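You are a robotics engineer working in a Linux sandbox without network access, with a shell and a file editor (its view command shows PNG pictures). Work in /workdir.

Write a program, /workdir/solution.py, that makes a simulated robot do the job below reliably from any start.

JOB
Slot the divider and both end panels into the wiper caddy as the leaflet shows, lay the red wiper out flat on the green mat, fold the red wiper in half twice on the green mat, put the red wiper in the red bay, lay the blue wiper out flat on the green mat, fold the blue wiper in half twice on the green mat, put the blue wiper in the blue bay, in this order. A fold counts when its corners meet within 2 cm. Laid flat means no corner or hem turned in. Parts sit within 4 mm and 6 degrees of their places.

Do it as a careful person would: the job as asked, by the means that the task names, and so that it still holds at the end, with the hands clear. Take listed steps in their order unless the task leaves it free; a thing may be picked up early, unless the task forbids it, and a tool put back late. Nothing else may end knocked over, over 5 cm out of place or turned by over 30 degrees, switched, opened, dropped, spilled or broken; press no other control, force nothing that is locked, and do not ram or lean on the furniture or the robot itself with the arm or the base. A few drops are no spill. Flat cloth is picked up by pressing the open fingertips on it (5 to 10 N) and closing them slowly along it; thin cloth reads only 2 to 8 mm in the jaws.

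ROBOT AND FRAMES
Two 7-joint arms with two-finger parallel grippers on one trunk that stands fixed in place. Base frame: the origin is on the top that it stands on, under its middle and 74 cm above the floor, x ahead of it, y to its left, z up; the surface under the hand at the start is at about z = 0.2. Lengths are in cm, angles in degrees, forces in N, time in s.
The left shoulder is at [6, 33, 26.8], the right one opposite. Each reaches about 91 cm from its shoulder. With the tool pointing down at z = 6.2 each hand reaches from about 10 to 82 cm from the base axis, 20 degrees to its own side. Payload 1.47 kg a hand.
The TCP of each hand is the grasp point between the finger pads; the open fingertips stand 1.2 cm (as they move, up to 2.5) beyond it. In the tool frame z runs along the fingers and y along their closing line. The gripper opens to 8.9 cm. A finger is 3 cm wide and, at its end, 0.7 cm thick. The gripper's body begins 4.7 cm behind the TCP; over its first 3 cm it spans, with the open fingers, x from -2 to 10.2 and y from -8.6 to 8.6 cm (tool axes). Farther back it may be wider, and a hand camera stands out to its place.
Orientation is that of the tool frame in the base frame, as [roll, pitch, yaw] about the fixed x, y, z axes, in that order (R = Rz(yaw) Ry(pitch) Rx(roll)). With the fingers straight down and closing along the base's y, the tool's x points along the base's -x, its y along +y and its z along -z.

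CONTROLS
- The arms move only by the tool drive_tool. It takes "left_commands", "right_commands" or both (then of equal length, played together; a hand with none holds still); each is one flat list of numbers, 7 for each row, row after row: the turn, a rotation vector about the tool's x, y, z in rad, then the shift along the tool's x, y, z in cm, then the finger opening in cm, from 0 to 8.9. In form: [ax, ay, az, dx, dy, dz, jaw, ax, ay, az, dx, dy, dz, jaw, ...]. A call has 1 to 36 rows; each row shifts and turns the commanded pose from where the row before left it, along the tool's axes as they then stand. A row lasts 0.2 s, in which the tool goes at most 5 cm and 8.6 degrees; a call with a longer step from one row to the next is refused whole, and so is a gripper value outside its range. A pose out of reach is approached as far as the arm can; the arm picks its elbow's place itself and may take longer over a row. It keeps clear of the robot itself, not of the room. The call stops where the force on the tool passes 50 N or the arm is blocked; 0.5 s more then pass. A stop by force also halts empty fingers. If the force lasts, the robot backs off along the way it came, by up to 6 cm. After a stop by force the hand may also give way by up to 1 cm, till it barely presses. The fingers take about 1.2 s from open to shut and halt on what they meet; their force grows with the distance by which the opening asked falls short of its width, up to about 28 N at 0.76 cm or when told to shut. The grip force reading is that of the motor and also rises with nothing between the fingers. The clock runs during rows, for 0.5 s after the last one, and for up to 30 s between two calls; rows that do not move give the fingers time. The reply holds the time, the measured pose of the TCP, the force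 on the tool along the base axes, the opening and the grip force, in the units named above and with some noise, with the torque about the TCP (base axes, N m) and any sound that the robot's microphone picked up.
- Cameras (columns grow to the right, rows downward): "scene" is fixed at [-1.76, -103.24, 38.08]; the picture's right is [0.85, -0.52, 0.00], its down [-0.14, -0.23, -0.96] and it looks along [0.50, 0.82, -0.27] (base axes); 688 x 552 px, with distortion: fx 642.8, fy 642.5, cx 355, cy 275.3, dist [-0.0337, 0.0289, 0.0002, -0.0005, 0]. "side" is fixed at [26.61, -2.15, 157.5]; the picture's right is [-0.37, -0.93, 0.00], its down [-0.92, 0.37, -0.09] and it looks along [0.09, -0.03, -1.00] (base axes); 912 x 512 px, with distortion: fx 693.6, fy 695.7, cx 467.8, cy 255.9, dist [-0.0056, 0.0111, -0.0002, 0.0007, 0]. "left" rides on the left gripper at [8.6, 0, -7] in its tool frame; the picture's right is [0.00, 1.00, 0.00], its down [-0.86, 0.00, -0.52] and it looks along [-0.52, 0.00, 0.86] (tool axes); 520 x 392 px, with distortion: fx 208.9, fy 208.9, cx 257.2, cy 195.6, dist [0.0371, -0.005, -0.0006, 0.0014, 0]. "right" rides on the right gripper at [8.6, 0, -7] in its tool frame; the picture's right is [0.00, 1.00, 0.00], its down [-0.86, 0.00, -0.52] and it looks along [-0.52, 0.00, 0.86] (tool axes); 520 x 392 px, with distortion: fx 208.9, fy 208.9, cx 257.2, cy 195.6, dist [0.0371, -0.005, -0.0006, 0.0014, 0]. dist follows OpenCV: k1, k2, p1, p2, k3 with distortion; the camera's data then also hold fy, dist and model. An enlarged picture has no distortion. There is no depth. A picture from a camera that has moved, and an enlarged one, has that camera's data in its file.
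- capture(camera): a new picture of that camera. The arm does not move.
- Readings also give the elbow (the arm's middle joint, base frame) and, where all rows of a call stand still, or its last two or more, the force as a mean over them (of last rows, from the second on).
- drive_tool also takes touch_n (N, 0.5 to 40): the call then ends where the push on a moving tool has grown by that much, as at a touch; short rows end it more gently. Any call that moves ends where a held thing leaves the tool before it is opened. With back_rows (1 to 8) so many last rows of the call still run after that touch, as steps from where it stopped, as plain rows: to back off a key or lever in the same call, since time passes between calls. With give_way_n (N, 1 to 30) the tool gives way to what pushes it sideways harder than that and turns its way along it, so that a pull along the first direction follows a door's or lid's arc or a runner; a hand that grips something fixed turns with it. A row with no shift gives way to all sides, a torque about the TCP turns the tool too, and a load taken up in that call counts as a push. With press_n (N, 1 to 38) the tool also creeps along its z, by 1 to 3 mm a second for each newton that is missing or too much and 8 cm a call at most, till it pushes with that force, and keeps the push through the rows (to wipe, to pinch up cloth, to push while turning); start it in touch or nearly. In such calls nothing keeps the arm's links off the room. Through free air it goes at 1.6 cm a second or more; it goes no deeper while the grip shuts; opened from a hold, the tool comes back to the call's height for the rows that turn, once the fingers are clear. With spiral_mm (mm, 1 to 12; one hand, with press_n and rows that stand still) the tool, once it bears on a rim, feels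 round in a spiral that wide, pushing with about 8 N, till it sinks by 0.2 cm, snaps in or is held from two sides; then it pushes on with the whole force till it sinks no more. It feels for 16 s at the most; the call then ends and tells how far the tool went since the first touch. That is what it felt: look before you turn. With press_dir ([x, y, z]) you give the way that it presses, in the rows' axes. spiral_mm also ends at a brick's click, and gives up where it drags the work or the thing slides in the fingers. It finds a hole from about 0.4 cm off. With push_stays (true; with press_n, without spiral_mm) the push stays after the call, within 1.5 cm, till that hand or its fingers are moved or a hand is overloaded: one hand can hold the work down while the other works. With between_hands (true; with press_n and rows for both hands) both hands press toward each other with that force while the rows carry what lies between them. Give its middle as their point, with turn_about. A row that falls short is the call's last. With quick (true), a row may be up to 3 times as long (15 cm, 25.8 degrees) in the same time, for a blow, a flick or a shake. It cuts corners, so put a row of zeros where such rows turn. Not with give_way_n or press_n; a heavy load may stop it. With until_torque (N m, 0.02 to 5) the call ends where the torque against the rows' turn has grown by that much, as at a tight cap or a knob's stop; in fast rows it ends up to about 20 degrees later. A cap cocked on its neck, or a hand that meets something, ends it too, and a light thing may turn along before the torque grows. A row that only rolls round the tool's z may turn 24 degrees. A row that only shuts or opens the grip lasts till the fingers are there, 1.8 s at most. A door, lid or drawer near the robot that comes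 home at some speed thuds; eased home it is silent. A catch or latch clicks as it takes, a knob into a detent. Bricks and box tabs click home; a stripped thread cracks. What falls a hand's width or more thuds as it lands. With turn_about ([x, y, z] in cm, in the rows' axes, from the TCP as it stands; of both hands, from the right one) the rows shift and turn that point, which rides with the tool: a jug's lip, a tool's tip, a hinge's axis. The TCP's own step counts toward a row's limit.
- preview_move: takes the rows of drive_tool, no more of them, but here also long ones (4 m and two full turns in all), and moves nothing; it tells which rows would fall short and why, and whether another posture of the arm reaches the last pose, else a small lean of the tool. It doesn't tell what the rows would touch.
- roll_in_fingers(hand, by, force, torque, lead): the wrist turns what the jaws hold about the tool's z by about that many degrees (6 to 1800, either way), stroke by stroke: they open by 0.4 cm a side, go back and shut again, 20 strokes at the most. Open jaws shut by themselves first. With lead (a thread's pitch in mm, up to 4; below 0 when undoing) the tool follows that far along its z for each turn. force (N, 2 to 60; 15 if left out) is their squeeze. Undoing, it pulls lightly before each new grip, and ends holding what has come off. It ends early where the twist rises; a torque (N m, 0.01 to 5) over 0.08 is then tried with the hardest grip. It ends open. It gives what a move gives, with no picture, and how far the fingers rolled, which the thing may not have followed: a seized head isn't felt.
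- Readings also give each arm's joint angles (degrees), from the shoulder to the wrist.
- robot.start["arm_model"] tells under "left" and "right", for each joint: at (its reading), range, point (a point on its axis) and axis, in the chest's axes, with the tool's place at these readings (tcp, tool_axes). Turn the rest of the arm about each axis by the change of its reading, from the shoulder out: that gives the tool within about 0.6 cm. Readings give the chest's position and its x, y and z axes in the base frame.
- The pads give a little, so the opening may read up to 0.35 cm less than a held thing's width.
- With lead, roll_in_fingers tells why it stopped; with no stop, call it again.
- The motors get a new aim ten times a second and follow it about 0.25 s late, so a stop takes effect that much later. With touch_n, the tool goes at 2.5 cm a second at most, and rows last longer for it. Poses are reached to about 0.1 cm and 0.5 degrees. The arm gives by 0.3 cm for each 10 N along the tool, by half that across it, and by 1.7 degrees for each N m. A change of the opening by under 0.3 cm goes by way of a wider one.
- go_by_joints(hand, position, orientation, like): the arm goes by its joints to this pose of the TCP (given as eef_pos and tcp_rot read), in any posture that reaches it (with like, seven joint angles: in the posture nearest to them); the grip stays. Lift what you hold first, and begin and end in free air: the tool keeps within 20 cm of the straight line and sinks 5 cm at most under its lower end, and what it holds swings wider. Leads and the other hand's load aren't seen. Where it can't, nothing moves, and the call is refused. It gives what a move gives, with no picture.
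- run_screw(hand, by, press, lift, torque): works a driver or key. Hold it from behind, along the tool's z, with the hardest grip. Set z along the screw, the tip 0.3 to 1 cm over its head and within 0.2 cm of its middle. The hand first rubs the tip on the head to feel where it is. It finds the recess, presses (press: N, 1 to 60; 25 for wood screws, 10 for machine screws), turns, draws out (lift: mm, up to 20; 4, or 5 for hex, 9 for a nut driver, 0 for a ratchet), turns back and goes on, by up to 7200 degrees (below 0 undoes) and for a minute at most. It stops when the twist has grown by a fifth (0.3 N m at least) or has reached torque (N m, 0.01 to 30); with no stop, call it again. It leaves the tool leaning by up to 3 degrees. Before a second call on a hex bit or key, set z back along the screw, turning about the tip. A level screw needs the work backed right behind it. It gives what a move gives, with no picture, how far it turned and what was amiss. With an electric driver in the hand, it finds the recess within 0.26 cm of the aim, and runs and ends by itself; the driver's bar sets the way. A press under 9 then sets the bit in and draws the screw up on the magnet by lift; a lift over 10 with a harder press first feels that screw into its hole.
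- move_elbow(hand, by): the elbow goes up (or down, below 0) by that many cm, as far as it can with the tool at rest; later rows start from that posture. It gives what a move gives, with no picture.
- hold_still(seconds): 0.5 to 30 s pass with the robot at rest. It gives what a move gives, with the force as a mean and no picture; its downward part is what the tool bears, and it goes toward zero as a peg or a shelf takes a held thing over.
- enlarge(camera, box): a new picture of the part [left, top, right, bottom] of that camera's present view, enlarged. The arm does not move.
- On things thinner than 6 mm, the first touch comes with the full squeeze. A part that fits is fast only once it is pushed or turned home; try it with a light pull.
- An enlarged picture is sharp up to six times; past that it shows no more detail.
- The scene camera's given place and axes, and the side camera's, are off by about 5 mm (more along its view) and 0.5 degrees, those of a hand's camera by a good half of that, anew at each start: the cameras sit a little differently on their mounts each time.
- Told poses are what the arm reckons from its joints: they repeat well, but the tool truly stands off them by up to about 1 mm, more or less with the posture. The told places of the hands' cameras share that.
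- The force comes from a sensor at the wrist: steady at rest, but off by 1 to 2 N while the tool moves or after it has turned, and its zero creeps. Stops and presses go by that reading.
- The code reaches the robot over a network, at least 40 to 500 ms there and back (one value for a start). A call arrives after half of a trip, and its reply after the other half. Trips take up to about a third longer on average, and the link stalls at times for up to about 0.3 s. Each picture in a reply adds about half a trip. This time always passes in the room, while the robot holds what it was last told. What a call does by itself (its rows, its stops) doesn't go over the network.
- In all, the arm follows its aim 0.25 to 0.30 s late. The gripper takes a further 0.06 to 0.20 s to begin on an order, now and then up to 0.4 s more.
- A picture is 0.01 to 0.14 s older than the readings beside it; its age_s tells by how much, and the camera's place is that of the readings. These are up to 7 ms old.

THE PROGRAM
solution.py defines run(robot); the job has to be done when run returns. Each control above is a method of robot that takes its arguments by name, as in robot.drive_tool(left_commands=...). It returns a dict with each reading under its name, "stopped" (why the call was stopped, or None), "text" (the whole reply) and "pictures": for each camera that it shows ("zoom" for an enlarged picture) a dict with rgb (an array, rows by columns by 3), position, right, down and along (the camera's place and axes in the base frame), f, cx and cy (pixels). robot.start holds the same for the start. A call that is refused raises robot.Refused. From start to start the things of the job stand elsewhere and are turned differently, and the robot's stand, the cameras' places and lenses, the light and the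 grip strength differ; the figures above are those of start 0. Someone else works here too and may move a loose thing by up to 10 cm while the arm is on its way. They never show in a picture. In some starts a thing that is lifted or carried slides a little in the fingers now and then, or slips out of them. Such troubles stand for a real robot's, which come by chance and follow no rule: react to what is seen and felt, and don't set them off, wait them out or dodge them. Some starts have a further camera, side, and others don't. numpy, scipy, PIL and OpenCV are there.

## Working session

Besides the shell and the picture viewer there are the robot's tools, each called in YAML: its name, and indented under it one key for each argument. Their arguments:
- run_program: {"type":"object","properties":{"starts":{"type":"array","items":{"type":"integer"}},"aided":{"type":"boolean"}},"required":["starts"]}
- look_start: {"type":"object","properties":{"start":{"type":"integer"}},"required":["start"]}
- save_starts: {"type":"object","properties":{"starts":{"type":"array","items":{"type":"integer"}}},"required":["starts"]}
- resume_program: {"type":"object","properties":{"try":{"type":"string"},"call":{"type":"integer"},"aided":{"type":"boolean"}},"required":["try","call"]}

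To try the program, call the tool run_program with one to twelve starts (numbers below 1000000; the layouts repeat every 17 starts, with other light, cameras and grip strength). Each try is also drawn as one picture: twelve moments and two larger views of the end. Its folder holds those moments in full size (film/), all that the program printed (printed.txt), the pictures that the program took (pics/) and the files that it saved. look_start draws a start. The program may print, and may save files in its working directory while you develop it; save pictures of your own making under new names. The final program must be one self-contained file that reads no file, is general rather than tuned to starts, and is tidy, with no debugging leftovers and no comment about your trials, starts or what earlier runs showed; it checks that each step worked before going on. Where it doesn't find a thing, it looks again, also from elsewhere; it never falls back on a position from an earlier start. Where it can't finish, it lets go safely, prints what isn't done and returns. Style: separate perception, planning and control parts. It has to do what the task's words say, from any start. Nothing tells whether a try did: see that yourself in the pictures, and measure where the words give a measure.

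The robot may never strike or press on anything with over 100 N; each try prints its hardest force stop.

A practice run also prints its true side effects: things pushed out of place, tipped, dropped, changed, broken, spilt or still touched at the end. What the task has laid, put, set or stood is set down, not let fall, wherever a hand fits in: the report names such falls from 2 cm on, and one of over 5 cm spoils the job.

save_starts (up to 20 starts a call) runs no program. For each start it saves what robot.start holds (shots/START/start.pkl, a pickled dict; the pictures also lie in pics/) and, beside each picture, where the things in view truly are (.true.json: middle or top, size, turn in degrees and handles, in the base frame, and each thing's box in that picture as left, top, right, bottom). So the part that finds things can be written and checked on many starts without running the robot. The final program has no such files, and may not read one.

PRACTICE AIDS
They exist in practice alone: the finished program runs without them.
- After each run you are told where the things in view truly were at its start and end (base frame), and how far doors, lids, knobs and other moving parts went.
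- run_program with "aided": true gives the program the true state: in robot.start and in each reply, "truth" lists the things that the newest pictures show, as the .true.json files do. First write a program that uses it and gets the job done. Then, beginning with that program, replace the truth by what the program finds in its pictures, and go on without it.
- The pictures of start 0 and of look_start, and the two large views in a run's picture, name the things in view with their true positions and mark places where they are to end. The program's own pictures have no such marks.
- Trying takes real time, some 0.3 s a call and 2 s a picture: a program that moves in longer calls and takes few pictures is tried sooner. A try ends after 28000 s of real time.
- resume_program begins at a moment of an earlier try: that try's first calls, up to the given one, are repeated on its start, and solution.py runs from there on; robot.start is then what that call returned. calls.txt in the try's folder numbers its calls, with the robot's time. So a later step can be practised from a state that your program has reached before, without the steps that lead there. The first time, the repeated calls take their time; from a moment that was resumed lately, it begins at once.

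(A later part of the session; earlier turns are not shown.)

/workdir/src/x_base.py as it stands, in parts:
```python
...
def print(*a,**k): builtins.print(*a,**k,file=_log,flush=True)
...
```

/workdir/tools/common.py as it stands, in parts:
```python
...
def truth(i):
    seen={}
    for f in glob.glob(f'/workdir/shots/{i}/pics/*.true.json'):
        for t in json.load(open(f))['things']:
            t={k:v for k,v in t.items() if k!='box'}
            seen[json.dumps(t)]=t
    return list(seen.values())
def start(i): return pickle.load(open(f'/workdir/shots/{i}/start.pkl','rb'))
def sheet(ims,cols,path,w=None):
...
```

View /workdir/v/a.png

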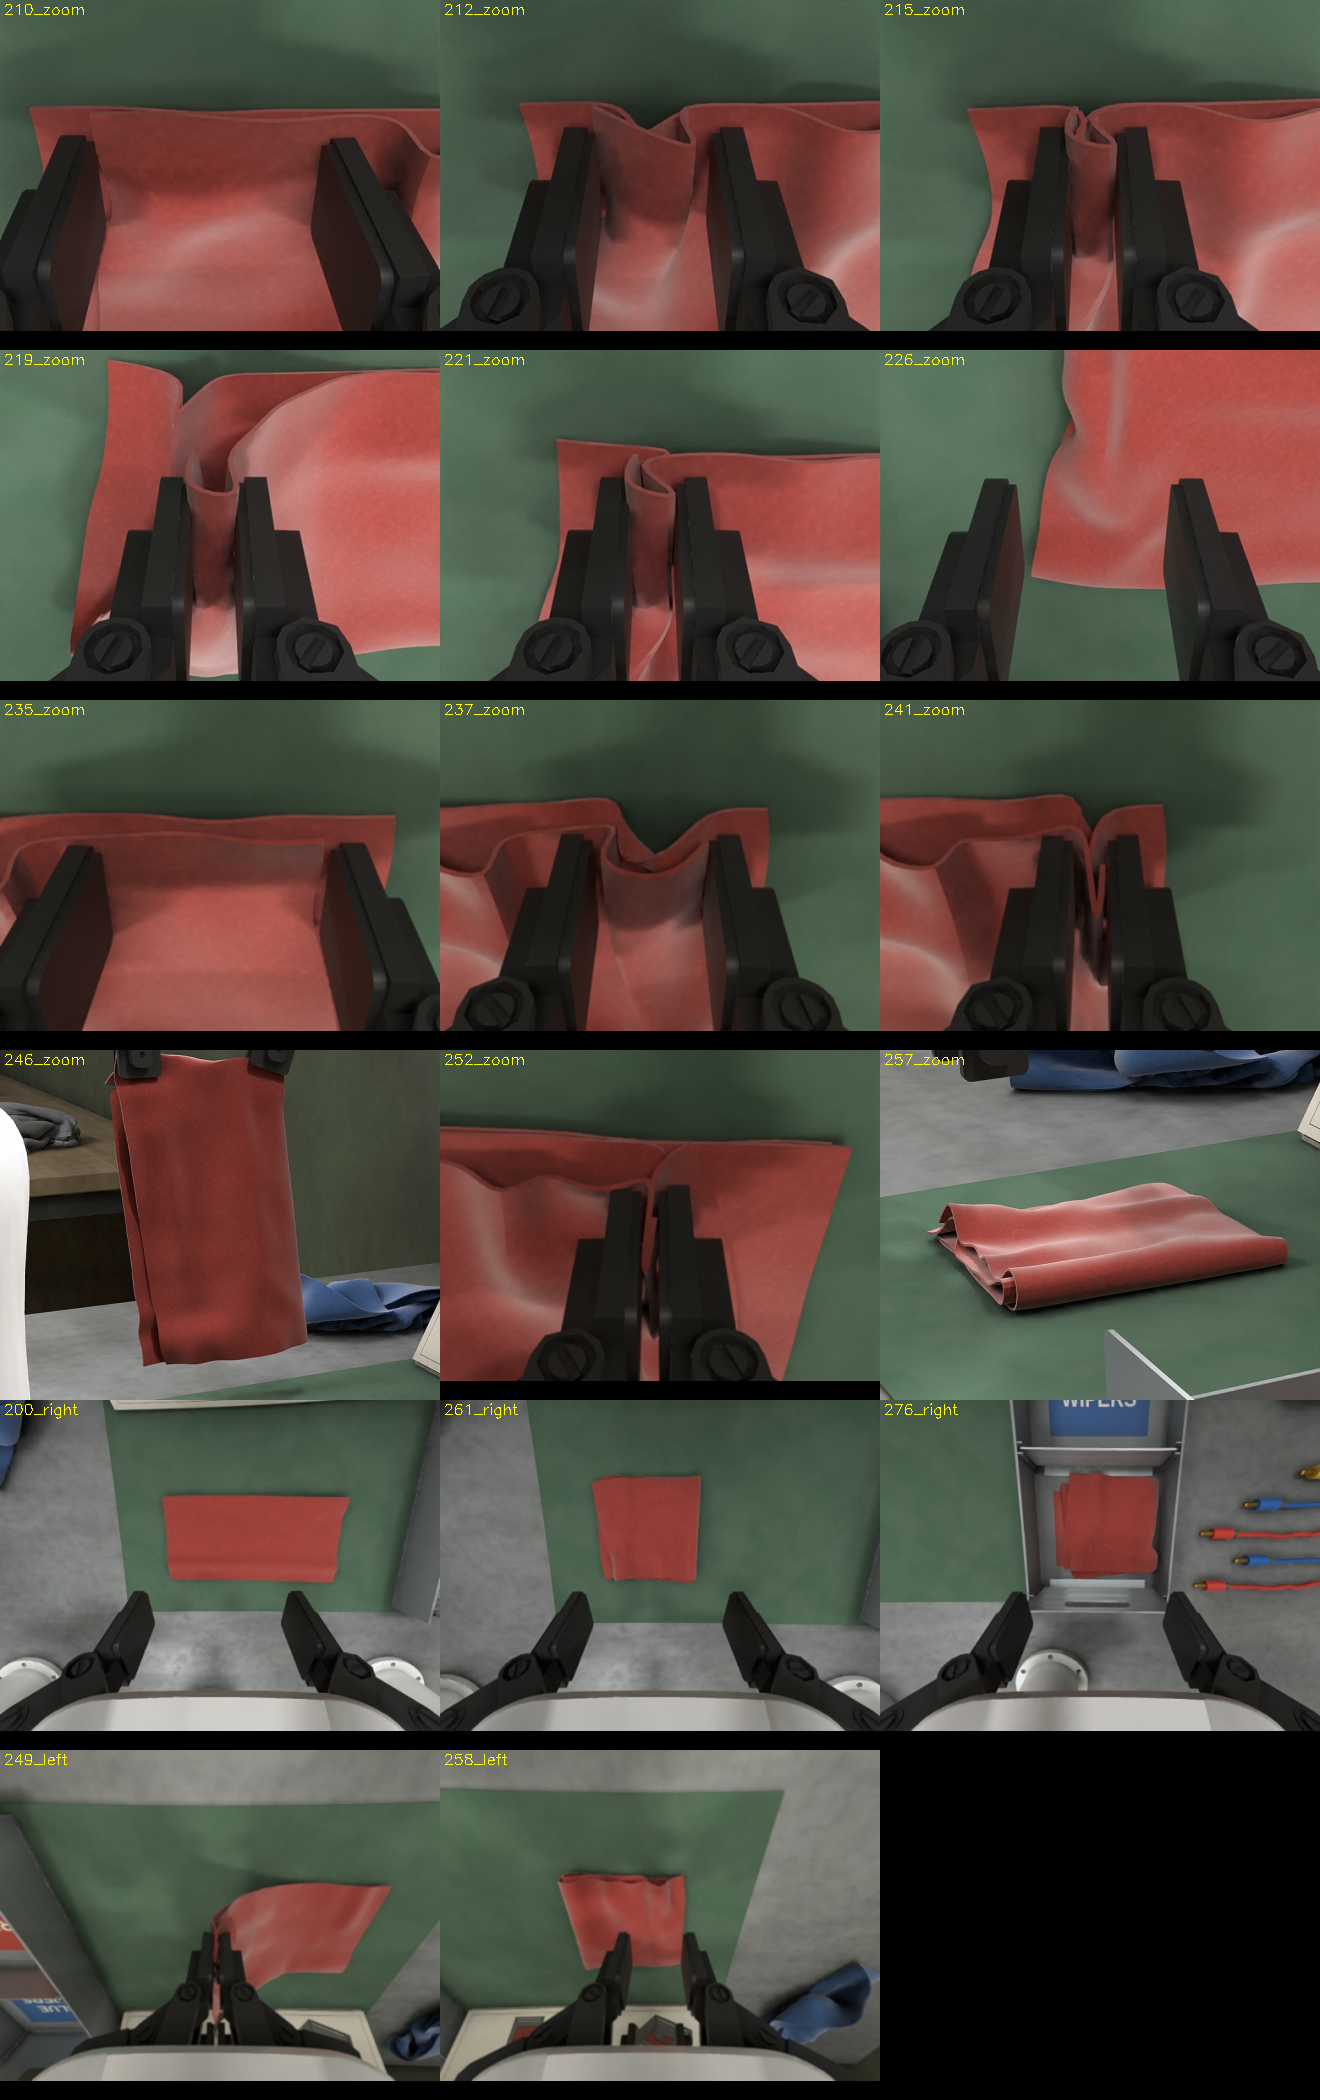

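```bash
cd /workdir && cat tools/common.py tools/last.sh tools/sh.py tools/lay.py; python tools/lay.py; ls shots/1 shots/1/pics; for i in $(seq 0 16); do echo -n "$i:"; ls shots/$i/pics | grep -c side.png; done | tr '\n' ' '
```

```text
import pickle,json,glob,numpy as np,cv2
def truth(i):
    seen={}
    for f in glob.glob(f'/workdir/shots/{i}/pics/*.true.json'):
        for t in json.load(open(f))['things']:
            t={k:v for k,v in t.items() if k!='box'}
            seen[json.dumps(t)]=t
    return list(seen.values())
def start(i): return pickle.load(open(f'/workdir/shots/{i}/start.pkl','rb'))
def sheet(ims,cols,path,w=None):
    if w: ims=[cv2.resize(m,(w,int(m.shape[0]*w/m.shape[1])),interpolation=cv2.INTER_AREA if w<m.shape[1] else cv2.INTER_CUBIC) for m in ims]
    H=max(m.shape[0] for m in ims);W=max(m.shape[1] for m in ims)
    rows=(len(ims)+cols-1)//cols
    out=np.zeros((rows*H,cols*W,3),np.uint8)
    for k,m in enumerate(ims):
        if m.ndim==2: m=np.dstack([m]*3)
        out[k//cols*H:k//cols*H+m.shape[0],k%cols*W:k%cols*W+m.shape[1]]=m
    cv2.imwrite(path,out[...,::-1])
D=$(ls -d /workdir/runs/* | tail -1); echo $D; ls $D/pics | grep png | tr '\n' ' '; echo; cat $D/log.txt | grep -v 'changed by as much' | cut -c1-${1:-260}; tail -1 $D/calls.txt; date
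import sys,glob,os; sys.path.insert(0,'/workdir/tools')
from common import *
# usage: sh.py run cols width pattern...
run=sorted(glob.glob('/workdir/runs/*'))[-1] if sys.argv[1]=='-' else glob.glob('/workdir/runs/'+sys.argv[1]+'*')[0]
fs=[]
for p in sys.argv[4:]: fs+=sorted(glob.glob(f'{run}/pics/{p}.png')+glob.glob(f'{run}/{p}.png')+glob.glob(f'{run}/{p}.jpg'))
ims=[]
for f in fs:
    m=cv2.imread(f)[...,::-1].copy(); w=int(sys.argv[3]); m=cv2.resize(m,(w,int(m.shape[0]*w/m.shape[1])),interpolation=cv2.INTER_AREA if w<m.shape[1] else cv2.INTER_CUBIC)
    cv2.putText(m,os.path.basename(f)[:-4],(3,14),0,.5,(255,255,0),1); ims.append(m)
sheet(ims,int(sys.argv[2]),'/workdir/v/a.png')
import sys; sys.path.insert(0,'/workdir/tools')
from common import *
for i in range(17):
    T=truth(i); s=start(i)
    f=lambda n:[t for t in T if t['name']==n]
    c=lambda t:np.round((t.get('centre') or t.get('top'))[:2]).astype(int).tolist()
    def g(n): return [c(t) for t in f(n)]
    print(i,'cad',g('wiper caddy'),'leaf',g('wiper caddy leaflet'),'red',g('red wiper'),'blue',g('blue wiper'),'div',g('caddy divider'),'ends',g('caddy end panel'),list(s['pictures']), np.round(s['pictures']['scene']['position']).tolist())
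0 cad [[42, -41]] leaf [[61, -8]] red [[26, 27]] blue [[54, 27]] div [[24, -22]] ends [[24, -4], [41, -19]] ['scene', 'right', 'left', 'side'] [-2.0, -103.0, 38.0]
1 cad [[42, -6]] leaf [[61, 27]] red [[27, 67]] blue [[57, 59]] div [[34, 18]] ends [[24, 17], [40, 22]] ['scene', 'right', 'left', 'side'] [-12.0, 118.0, 40.0]
2 cad [[42, -16]] leaf [[62, 17]] red [[25, 58]] blue [[49, 59]] div [[33, 14]] ends [[22, 11], [43, 12]] ['scene', 'right', 'left', 'side'] [-13.0, 107.0, 46.0]
3 cad [[42, -36]] leaf [[63, -2]] red [[25, 32]] blue [[50, 27]] div [[33, -13]] ends [[15, -17], [46, -9]] ['scene', 'right', 'left', 'side'] [-7.0, 92.0, 53.0]
4 cad [[36, -31]] leaf [[57, 2]] red [[25, 42]] blue [[49, 39]] div [[27, -6]] ends [[34, 2], [42, -5]] ['scene', 'right', 'left', 'side'] [12.0, -90.0, 56.0]
5 cad [[42, -31]] leaf [[63, 1]] red [[25, 35]] blue [[48, 38]] div [[47, -6]] ends [[28, -10], [38, -8]] ['scene', 'right', 'left', 'side'] [3.0, 92.0, 56.0]
6 cad [[36, -11]] leaf [[57, 22]] red [[19, 59]] blue [[47, 60]] div [[27, 11]] ends [[9, 13], [40, 19]] ['scene', 'right', 'left', 'side'] [-34.0, 141.0, 70.0]
7 cad [[36, -51]] leaf [[58, -18]] red [[19, 16]] blue [[48, 16]] div [[27, -26]] ends [[22, -24], [38, -22]] ['scene', 'right', 'left', 'side'] [-43.0, -127.0, 60.0]
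8 cad [[42, -36]] leaf [[63, -3]] red [[27, 30]] blue [[46, 36]] div [[33, -12]] ends [[21, -15], [44, -19]] ['scene', 'right', 'left', 'side'] [4.0, -134.0, 59.0]
9 cad [[36, -51]] leaf [[58, -18]] red [[25, 22]] blue [[50, 15]] div [[27, -29]] ends [[18, -23], [41, -19]] ['scene', 'right', 'left', 'side'] [-9.0, -2.0, 79.0]
10 cad [[42, -46]] leaf [[63, -13]] red [[25, 24]] blue [[52, 23]] div [[36, -18]] ends [[27, -19], [46, -22]] ['scene', 'right', 'left', 'side'] [-27.0, -131.0, 51.0]
11 cad [[42, -46]] leaf [[63, -12]] red [[23, 24]] blue [[55, 27]] div [[32, -21]] ends [[20, -16], [41, -16]] ['scene', 'right', 'left', 'side'] [5.0, -108.0, 55.0]
12 cad [[42, -26]] leaf [[63, 7]] red [[28, 40]] blue [[55, 48]] div [[10, -7]] ends [[30, 3], [43, 2]] ['scene', 'right', 'left', 'side'] [37.0, 107.0, 42.0]
13 cad [[42, -41]] leaf [[63, -9]] red [[24, 28]] blue [[51, 30]] div [[30, -15]] ends [[16, -15], [44, -18]] ['scene', 'right', 'left', 'side'] [6.0, -106.0, 52.0]
14 cad [[42, -46]] leaf [[64, -12]] red [[26, 23]] blue [[56, 22]] div [[34, -25]] ends [[20, -16], [48, -16]] ['scene', 'right', 'left', 'side'] [8.0, 86.0, 47.0]
15 cad [[42, -31]] leaf [[63, 3]] red [[31, 41]] blue [[50, 34]] div [[25, -3]] ends [[22, -17], [43, -10]] ['scene', 'right', 'left', 'side'] [-5.0, 96.0, 44.0]
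16 cad [[42, -36]] leaf [[63, -3]] red [[29, 34]] blue [[52, 37]] div [[39, -4]] ends [[25, -16], [40, -21]] ['scene', 'right', 'left', 'side'] [10.0, 95.0, 45.0]
shots/1:
pics
start.pkl

shots/1/pics:
000_left.json
000_left.png
000_left.true.json
000_right.json
000_right.png
000_right.true.json
000_scene.json
000_scene.png
000_scene.true.json
000_side.json
000_side.png
000_side.true.json
0:1 1:1 2:1 3:1 4:1 5:1 6:1 7:1 8:1 9:1 10:1 11:1 12:1 13:1 14:1 15:1 16:1 
```

```bash
cd /workdir && cat exp/e3.py; cat exp/e6.py; cat exp/e15.py; ls exp runs
```

```text
def run(robot):
    g=Rig(robot); T=robot.start['truth']
    cad=[t for t in T if t['name']=='wiper caddy'][0]['centre']
    div=[t for t in T if t['name']=='caddy divider']; ends=sorted([t for t in T if t['name']=='caddy end panel'],key=lambda t:-t['centre'][0])
    h='right'
    g.move(left=P(30,45,35,60))
    for yaw in (-30,-90,-180,-270):
        g.move(right=pitched(cad[0],cad[1],22,yaw,15),rows=3); g.move(right=g.rel(h),rows=1); g.cap(h); robot.enlarge(camera=h,box=[110,30,410,256])
    for t,dx,pyaw in ((div[0],0,-90),(ends[0],17.8,-270),(ends[1],-17.8,-90)):
        c=t['centre']; H=t['size'][2]; top=t['foot_top_z'][1]
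        az=np.degrees(np.arctan2(c[1]+33,c[0]-6))
        yaw=az-180+(t['yaw']-az+180+90)%180-90
        gz=top-(0.3 if H<6 else 2.0)
        g.move(right=P(c[0],c[1],22,yaw,jaw=3)); g.move(right=P(c[0],c[1],top+12,yaw,jaw=3),rows=3); g.cap(h)
        g.move(right=P(c[0],c[1],top+4,yaw,jaw=3),rows=3); g.cap(h)
        g.move(right=P(c[0],c[1],gz,yaw,jaw=3),speed=2);
        g.move(right=g.rel(h,jaw=0)); g.show('grip')
        g.move(right=g.rel(h,dz=10),speed=3); g.show('lift'); g.cap(h); print(g.thing(t['name']))
        z=gz-t['foot_top_z'][0]+0.6
        g.move(right=[P(cad[0]+dx,cad[1],z+10,pyaw,jaw=0),P(cad[0]+dx,cad[1],z+6,pyaw,jaw=0)],speed=3); g.move(right=g.rel(h)); g.cap(h); robot.enlarge(camera=h,box=[170,0,350,135]); print(g.thing(t['name']))
        g.move(right=g.rel(h,dz=-7),speed=.4,touch_n=8); g.show('down, want %.2f'%z)
        g.move(right=g.rel(h,jaw=2.5)); g.move(right=g.rel(h,dz=12)); print(g.thing(t['name']))
    g.move(right=P(35,-45,30,-60)); g.cap('scene')
def both(g,f,**k): g.move(left=f(1),right=f(-1),**k)
def run(robot):
    g=Rig(robot); C=cloth(g); Y={1:270,-1:-270}
    A,B=C[0][:2],C[3][:2]; u=(A-B)/np.linalg.norm(A-B); n=np.array([-u[1],u[0]]); ang=np.degrees(np.arctan2(u[1],u[0]))
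    a=A-2.5*u+1.5*n; b=B+2.0*u+2.4*n
    g.move(left=P(*a,15,ang+180,jaw=3),right=P(35,-25,25,-150,jaw=3)); g.move(right=P(*b,15,ang-360,jaw=3))
    pinch(g,{'left':(*a,ang+180),'right':(*b,ang-360)})
    g.move(left=g.rel('left',dz=5),right=g.rel('right',dz=5),speed=2); g.show('lift')
    d=np.linalg.norm(a-b)/2
    both(g,lambda s:P(48,-3+s*d,30,Y[s],jaw=0),speed=2.5); g.show('up'); cloth(g,cam='scene'); zoom(g,'scene',[46,-3,18],22)
    g.move(left=g.rel('left',dy=2),right=g.rel('right',dy=-2),speed=.3,touch_n=3); g.show('stretch'); cloth(g,cam='scene')
    d=(g.cmd['left'][1]-g.cmd['right'][1])/2-.2
    path=[(51,26),(45,21),(30,6),(27,3.2)]
    both(g,lambda s:[P(x,-3+s*d,z,Y[s],jaw=0) for x,z in path],speed=2); g.show('laid'); cloth(g); zoom(g,'scene',[35,-3,2],20)
    g.move(left=g.rel('left',jaw=3.5),right=g.rel('right',jaw=3.5)); g.move(left=g.rel('left',dz=10),right=g.rel('right',dz=10)); cloth(g); zoom(g,'scene',[35,-3,2],20)
    g.move(left=P(30,30,25,200),right=pitched(35,-8,25,-270,20)); g.cap('right')
def run(robot):
    g=Rig(robot); C=cloth(g)[:,:2]; Y={'left':270,'right':-270}; S={'left':1,'right':-1}; yc=-8
    e=un(C[0]-C[3]); m=np.array([e[1],-e[0]]); a=np.degrees(np.arctan2(m[1],m[0]))
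    src={'left':C[0]-1.8*e+2.5*m,'right':C[3]+1.8*e+2.5*m}
    g.move(**{h:P(*src[h],10,Y[h]+a,jaw=3) for h in Y})
    grab(g,{h:(*src[h],Y[h]+a) for h in Y},w=3.2,n=1)
    d=np.linalg.norm(src['left']-src['right'])/2
    path=lambda pts:{h:[P(x,yc+S[h]*d,z,Y[h],jaw=0) for x,z in pts] for h in Y}
    g.move(**path([(30,12),(33,24),(30,30),(21,30)]),speed=2.5); d=taut(g)-.1; cloth(g,cam='scene')
    g.move(**path([(21,27.3),(25,25.3),(36,22),(46.5,12.5)]),speed=1.5); C=cloth(g)[:,:2]; g.cap('left'); g.cap('right')
    e=un(C[1]-C[2]); m=np.array([e[1],-e[0]]); mid=(C[1]+C[2])/2+3.8*m; yaw=np.degrees(np.arctan2(m[1],m[0]))
    g.move(**{h:[P(*(mid+S[h]*d*e+a*m),z,Y[h]+yaw,jaw=0) for a,z in ((7,12),(2.5,8),(0,4.5),(0,3.2))] for h in Y},speed=1.5); g.show('over'); cloth(g)
    g.move(**{h:g.rel(h) for h in Y},rows=3,press_n=4); g.move(**{h:g.rel(h,*(-1.5*m),jaw=3) for h in Y},rows=10,press_n=4); g.show('open'); g.move(**{h:g.rel(h,dz=10) for h in Y}); C=cloth(g)[:,:2]; zoom(g,'scene',[36,yc,2],16)
    g.move(left=P(30,25,25,0),right=pitched(30,yc+6,20,-180,20)); O=outline(g.cap('right'),C.mean(0))
    e=un(C[0]+C[1]-C[2]-C[3]); m=np.array([e[1],-e[0]]); c=(C[0]+C[1])/2; u=(O-c)@e; v=(O-c)@m; end=u>-4
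    print('strip',v[end].min(),v[end].max(),u.max()); a=np.degrees(np.arctan2(m[1],m[0]))
    top=max(C[0]@e,C[1]@e)-c@e
    Y={'left':0,'right':-180}; S={'left':-1,'right':1}; L=None
    g.move(left=P(28,20,14,0,jaw=4.5),right=P(44,-8,14,-180,jaw=4.5))
    for D in (9,10,11):
        for l0,l1 in ((0,0),(0,10),(0,18),(0,25),(5,20),(10,10)):
            t=ok(g,left=[P(30,4,14,0,0,-l0,4.5),P(30,4,4,0,0,-l0,4.5)],right=[P(30+D,4,14,-180,0,l1,4.5),P(30+D,4,4,-180,0,l1,4.5)]); print(D,l0,l1,t[:150].replace(chr(10),' '))
    T={'left':np.zeros(2),'right':lean(m,22)}
    E={'left':(c+1.7*m+top*e,-e,a,T['left']),'right':(c+(v[end].max()-1.0)*m+top*e,-e,a-180,T['right'])}
    g.move(**{h:P(*E[h][0],12,E[h][2],*T[h],jaw=4.5) for h in Y})
    sweep2(g,E); g.cap('left')
    d=np.linalg.norm(g.cmd['left'][:2]-g.cmd['right'][:2])/2
    path=lambda pts:{h:[P(36+S[h]*d,y,z,Y[h],0,22*(h=='right'),jaw=0) for y,z in pts] for h in Y}
    g.move(**path([(-1,10),(-3,24),(0,30.5),(12,30.5)]),speed=2); d=taut(g,1.5,1.5)-.1; cloth(g,cam='scene'); zoom(g,'scene',[36,12,15],18)
    g.move(**path([(12,27.8),(8,25.8),(-2,22.5),(-12,13)]),speed=1.5); C=cloth(g)[:,:2]; g.cap('left')
    t=(C[2]+C[3])/2+[1.7,-1.2]
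    g.move(**{h:[P(t[0]+(h=='right')*2*d,t[1]-a,z,Y[h],0,22*(h=='right'),jaw=0) for a,z in ((7,12.5),(2.5,8.5),(0,5),(0,4))] for h in Y},speed=1.5); g.show('over'); cloth(g); zoom(g,'scene',[36,0,2],11)
    g.move(**{h:g.rel(h,jaw=4) for h in Y},rows=5); g.move(**{h:g.rel(h,dz=10) for h in Y}); C=cloth(g)[:,:2]; zoom(g,'scene',[36,0,2],11)
    g.move(left=P(25,30,25,0),right=pitched(30,-2,16,-180,20)); O=outline(g.cap('right'),[36,-2]); h='right'
    k=O[abs(O[:,0]-O[:,0].mean())<2]; b=np.array([(O[:,0].min()+O[:,0].max())/2,k[:,1].min()]); print('spine2',b,O.min(0),O.max(0))
    sweep2(g,{h:(b,np.array([0,1.]),-180,np.zeros(2))},w=5.2,depth=4)
    g.move(right=[P(b[0],b[1]+1,6,-180,jaw=0),P(32.6,-25,7,-180,jaw=0),P(32.6,-29,10.5,-180,jaw=0),P(32.6,-35,10.5,-180,jaw=0)],speed=1.5); cloth(g); zoom(g,'scene',[32,-30,6],12)
    g.move(right=[P(32.6,y,z,-180,jaw=0) for y,z in ((-42,9),(-47,7),(-47.3,4.6))],speed=1.2); g.show('in'); cloth(g)
    g.move(right=g.rel(h,jaw=3,dy=.8),rows=4); g.move(right=g.rel(h,dz=14)); cloth(g)
    g.move(right=pitched(27,-41,18,-180,20)); g.cap(h)
exp:
e1.py
e10.py
e11.py
e12.py
e13.py
e14.py
e15.py
e16.py
e2.py
e3.py
e4.py
e5.py
e6.py
e7.py
e8.py
e9.py

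runs:
002_start0
003_start0
004_start4
005_start0
006_start0
007_start1
007_start12
007_start15
007_start3
007_start6
007_start7
008_start0
009_start0
010_start0
011_start0
012_start0
013_start0
014_start0
015_start0
016_start0
017_start0
018_start0
019_start0
020_start0
021_start0
022_start0
```

```bash
cd /workdir && cat exp/e4.py; cat exp/e5.py; cat exp/e7.py | head -30; python - <<'E'
import sys; sys.path.insert(0,'tools')
from common import *
ims=[start(i)['pictures']['side']['rgb'] for i in (0,1,6,7,9,12)]
sheet(ims,2,'v/a.png',760)
s=start(0); print(s.keys()); print(s['pictures']['left'].keys()); print(s['arm_model']['left']); print(s['text'][:1500])
E
```

```text
def run(robot):
    g=Rig(robot); C=cloth(g)
    g.move(left=P(32,19.5,15,45,jaw=4))
    pinch(g,{'left':(32.2,19.2,45)})
    g.cap('left'); zoom(g,'scene',[32,19,2],10)
    g.move(left=g.rel('left',dz=6),speed=2); g.show('lift');g.cap('left'); zoom(g,'scene',[32,19,6],10); cloth(g)
    g.move(left=g.rel('left',dz=40),speed=3); g.move(left=P(38,0,48,90,jaw=0),speed=2); g.show('up'); cloth(g,cam='scene'); zoom(g,'scene',[38,0,28],30)
    g.move(left=P(38,0,48,180,jaw=0)); cloth(g,cam='scene'); zoom(g,'scene',[38,0,28],30)
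    g.move(left=P(36,-22,42,90,jaw=0),speed=2)
    g.move(left=[P(36,-20,34,90,jaw=0),P(36,15,5,90,jaw=0),P(36,20,3.5,90,jaw=0)],speed=2); cloth(g); zoom(g,'scene',[36,0,2],25)
    g.move(left=g.rel('left',jaw=5)); g.move(left=g.rel('left',dz=10)); g.move(left=pitched(36,5,25,90,20)); cloth(g,cam='left')
def run(robot):
    g=Rig(robot); D=[]
    def rec(h,box=None,tag=''):
        r=robot.capture(camera=h) if box is None else robot.enlarge(camera=h,box=box)
        p=r['pictures'][h if box is None else 'zoom']
        D.append(dict(tag=tag,hand=h,pic=p,pos=g.r[h+'_eef_pos'],rot=g.r[h+'_tcp_rot'],truth=r['truth'])); return r['truth']
    g.move(left=pitched(36,28,36,20,20),right=pitched(36,-28,36,-20,20)); g.move(left=g.rel('left'))
    T=rec('left',tag='scan')+rec('right',tag='scan')
    cad=[t for t in T if t['name']=='wiper caddy'][0]['centre']; cx,cy=cad[:2]
    g.move(right=pitched(cx+2,cy,22,-25,20),left=pitched(cx-2,cy+62,30,45,20)); g.move(left=g.rel('left')); rec('right',[110,40,410,266],'caddy'); rec('left',tag='heaps')
    g.move(right=pitched(cx,cy,22,-115,20)); g.move(right=g.rel('right')); rec('right',[110,40,410,266],'caddy')
    g.move(right=pitched(cx-4,cy,24,-205,15)); g.move(right=g.rel('right')); rec('right',[110,40,410,266],'caddy')
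    g.move(right=pitched(cx-6,cy+22,30,-90,20)); g.move(right=g.rel('right')); rec('right',tag='panels'); rec('right',[80,0,440,271],'panels')
    g.move(right=pitched(cx-10,cy+32,30,-10,20)); g.move(right=g.rel('right')); rec('right',tag='panels'); rec('right',[80,0,440,271],'panels')
    pickle.dump(D,open('data.pkl','wb'))
def run(robot):
    g=Rig(robot); h='right'; g.move(left=P(30,35,30,90))
    # (opening, inset of centre from edge, roll, mode)
    for w,ins,roll,mode in ((4,3,0,'press'),(3,2.4,0,'press'),(3,2.4,0,'fast'),(4,0.5,4,'press'),(4,0.5,0,'press'),(6,0.5,0,'press'),(6,0,3,'fast'),(3,0,6,'press'),(4,1.7,0,'press'),(8.9,1,0,'press')):
        C=cloth(g); A,B=C[0][:2],C[3][:2]; u=(A-B)/np.linalg.norm(A-B); n=np.array([-u[1],u[0]]); ang=np.degrees(np.arctan2(u[1],u[0]))
        b=B+2.2*u+ins*n; yaw=ang-360; t=-u*roll
        print('TRIAL',w,ins,roll,mode)
        if g.cmd[h][2]>20: g.move(right=P(*b,15,yaw,jaw=w))
        g.move(right=P(*b,3.6,yaw,*t,jaw=w),rows=4)
        g.move(right=g.rel(h,dz=-3),touch_n=3,speed=.5); t0=g.r['t']
        k=int(w/.4) if mode=='press' else 1
        g.move(right=g.rel(h),rows=2,press_n=7); g.show(' pressed')
        g.move(right=g.rel(h,jaw=0,dz=-.01),rows=k,press_n=7); g.show(' shut')
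        zoom(g,'scene',[*b,2],5)
        g.move(right=g.rel(h,dz=3),speed=1.5); g.show(' lift'); zoom(g,'scene',[*b,3],5)
        g.move(right=g.rel(h,dz=-2.7),speed=1.5); g.move(right=g.rel(h,jaw=w)); g.move(right=g.rel(h,dz=4,dy=-6))
dict_keys(['stopped', 'text', 't', 'left_eef_pos', 'left_tcp_rot', 'left_force', 'left_moment', 'left_opening', 'left_grip_force', 'left_joint angles', 'left_elbow', 'right_eef_pos', 'right_tcp_rot', 'right_force', 'right_moment', 'right_opening', 'right_grip_force', 'right_joint angles', 'right_elbow', 'chest position', 'chest axes', 'pictures', 'arm_model'])
dict_keys(['position', 'right', 'down', 'along', 'f', 'cx', 'cy', 'fy', 'dist', 'model', 'age_s', 'rgb'])
{'at': [50.12, -17.4, -12.19, 116.3, -3.67, 80.76, -140.93], 'range': [[-175.0, 175.0], [-116.0, 118.0], [-175.0, 175.0], [-3.0, 181.0], [-175.0, 175.0], [-95.0, 178.0], [-175.0, 175.0]], 'point': [[6.0, 33.0, 0.0], [6.0, 33.0, 0.0], [0.38, 39.72, 27.96], [4.37, 36.68, 29.5], [31.9, 14.97, 31.63], [31.9, 14.97, 31.63], [37.8, 10.18, 21.92]], 'axis': [[0.0, 0.0, -1.0], [0.7674, 0.6411, 0.0], [0.1917, -0.2294, -0.9543], [0.621, 0.7813, -0.0631], [-0.7663, 0.622, 0.1608], [0.6302, 0.7764, 0.0], [0.0001, -0.0001, 1.0]], 'slides': [False, False, False, False, False, False, False], 'tcp': [37.8, 10.19, 6.94], 'tool_axes': [[-1.0, 0.0, 0.0001], [0.0, 1.0, 0.0001], [-0.0001, 0.0001, -1.0]]}
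t: 0.0
left_eef_pos: [37.79, 10.21, 33.73]
left_tcp_rot: [-180.0, 0.0, -180.0]
left_force: [0.0, 0.0, 0.0]
left_moment: [0.0, 0.0, 0.0]
left_opening: 8.88
left_grip_force: 0.0
left_joint angles: [50.1, -17.4, -12.2, 116.3, -3.7, 80.8, -140.9]
left_elbow: [4.38, 36.7, 56.29]
right_eef_pos: [41.49, -20.45, 25.72]
right_tcp_rot: [180.0, 0.0, -179.9]
right_force: [0.0, 0.0, 0.0]
right_moment: [0.0, 0.0, 0.0]
right_opening: 8.88
right_grip_force: 0.1
right_joint angles: [65.5, -25.6, -39.7, 130.7, -17.0, 70.3, -145.5]
right_elbow: [5.31, -42.6, 54.99]
chest position: [-0.01, 0.02, 26.8]
chest axes: [[1.0, 0.0004, 0.0], [-0.0004, 1.0, 0.0], [0.0, 0.0, 1.0]]
```

View /workdir/v/a.png

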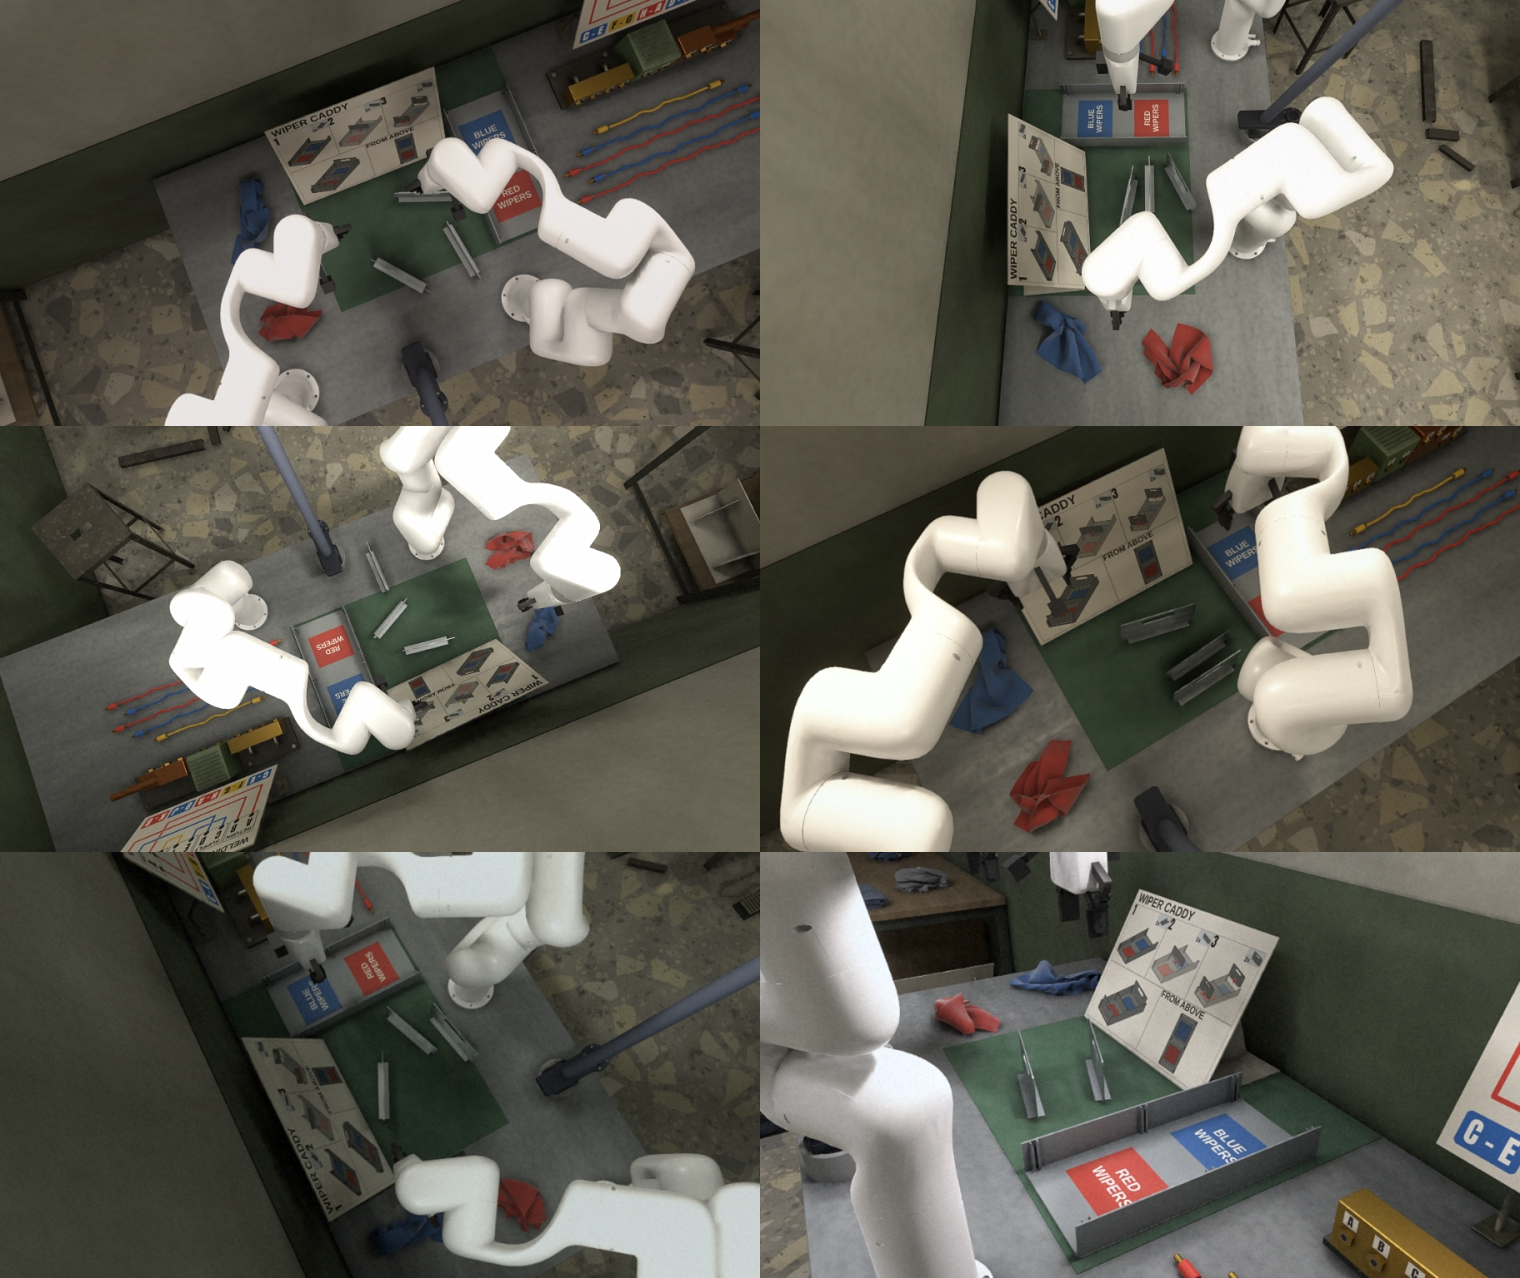

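```bash
cd /workdir && python - <<'E'
import sys; sys.path.insert(0,'tools')
from common import *
ims=[]
for s in (1,6,7):
    D=pickle.load(open(f'runs/007_start{s}/data.pkl','rb'))
    if s==1: print([(d['tag'],d['hand'],d['pic']['rgb'].shape,round(d['pic']['f'])) for d in D]); print(D[2]['pic'].keys())
    ims+=[D[k]['pic']['rgb'] for k in (0,1,2,4,6,7,8,3)]
sheet(ims,4,'v/a.png',480)
for t in truth(0): print(t)
E
```

```text
[('scan', 'left', (392, 520, 3), 209), ('scan', 'right', (392, 520, 3), 209), ('caddy', 'right', (392, 520, 3), 367), ('heaps', 'left', (392, 520, 3), 209), ('caddy', 'right', (392, 520, 3), 367), ('caddy', 'right', (392, 520, 3), 367), ('panels', 'right', (392, 520, 3), 209), ('panels', 'right', (392, 520, 3), 308), ('panels', 'right', (392, 520, 3), 209), ('panels', 'right', (392, 520, 3), 308)]
dict_keys(['position', 'right', 'down', 'along', 'f', 'cx', 'cy', 'age_s', 'rgb'])
{'name': 'caddy end panel', 'centre': [24.2, -4.3, 4.5], 'size': [17.8, 2.8, 8.5], 'yaw': -141.0, 'tilt': 0, 'foot_top_z': [0.2, 8.7]}
{'name': 'caddy divider', 'centre': [24.1, -22.2, 2.7], 'size': [17.8, 2.8, 5.0], 'yaw': 8.0, 'tilt': 0, 'foot_top_z': [0.2, 5.2]}
{'name': 'caddy end panel', 'centre': [41.3, -18.9, 4.5], 'size': [17.8, 2.8, 8.5], 'yaw': -111.0, 'tilt': 0, 'foot_top_z': [0.2, 8.7]}
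{'name': 'red wiper', 'centre': [25.8, 26.7, 1.8], 'corners': [[21.0, 34.7, 0.4], [22.5, 18.9, 1.3], [33.6, 17.7, 0.1], [24.3, 36.8, 0.1]], 'top_z': 4.9, 'own_corners': [[33.6, 17.7, 0.1], [29.2, 27.1, 0.1], [24.3, 36.8, 0.1], [23.5, 18.6, 0.6]], 'lies_open': 0.24}
{'name': 'green mat', 'top': [47.3, -19.0, 0.2], 'size': [65.0, 51.6], 'yaw': 90.0}
{'name': 'red bay', 'top': [32.6, -41.0, 0.6], 'size': [17.6, 17.2], 'yaw': 90.0}
{'name': 'blue wiper', 'centre': [53.6, 26.9, 1.7], 'corners': [[41.1, 30.8, 1.8], [62.9, 21.3, 0.7], [63.9, 26.7, 1.2], [44.2, 37.1, 0.1]], 'top_z': 6.1, 'own_corners': [[60.3, 21.1, 0.1], [55.9, 27.6, 0.1], [44.2, 37.1, 0.1], [54.5, 22.0, 2.5]], 'lies_open': 0.24}
{'name': 'blue bay', 'top': [50.4, -41.0, 0.6], 'size': [17.6, 17.2], 'yaw': 90.0}
{'name': 'wiper caddy leaflet', 'centre': [61.0, -8.4, 13.5], 'size': [42.0, 19.3, 26.5], 'yaw': -91.0, 'tilt': 0, 'foot_top_z': [0.2, 26.7]}
{'name': 'wiper caddy', 'centre': [41.5, -41.0, 3.0], 'size': [18.6, 39.0, 5.5], 'yaw': -90.0, 'tilt': 0, 'foot_top_z': [0.2, 5.7]}
```

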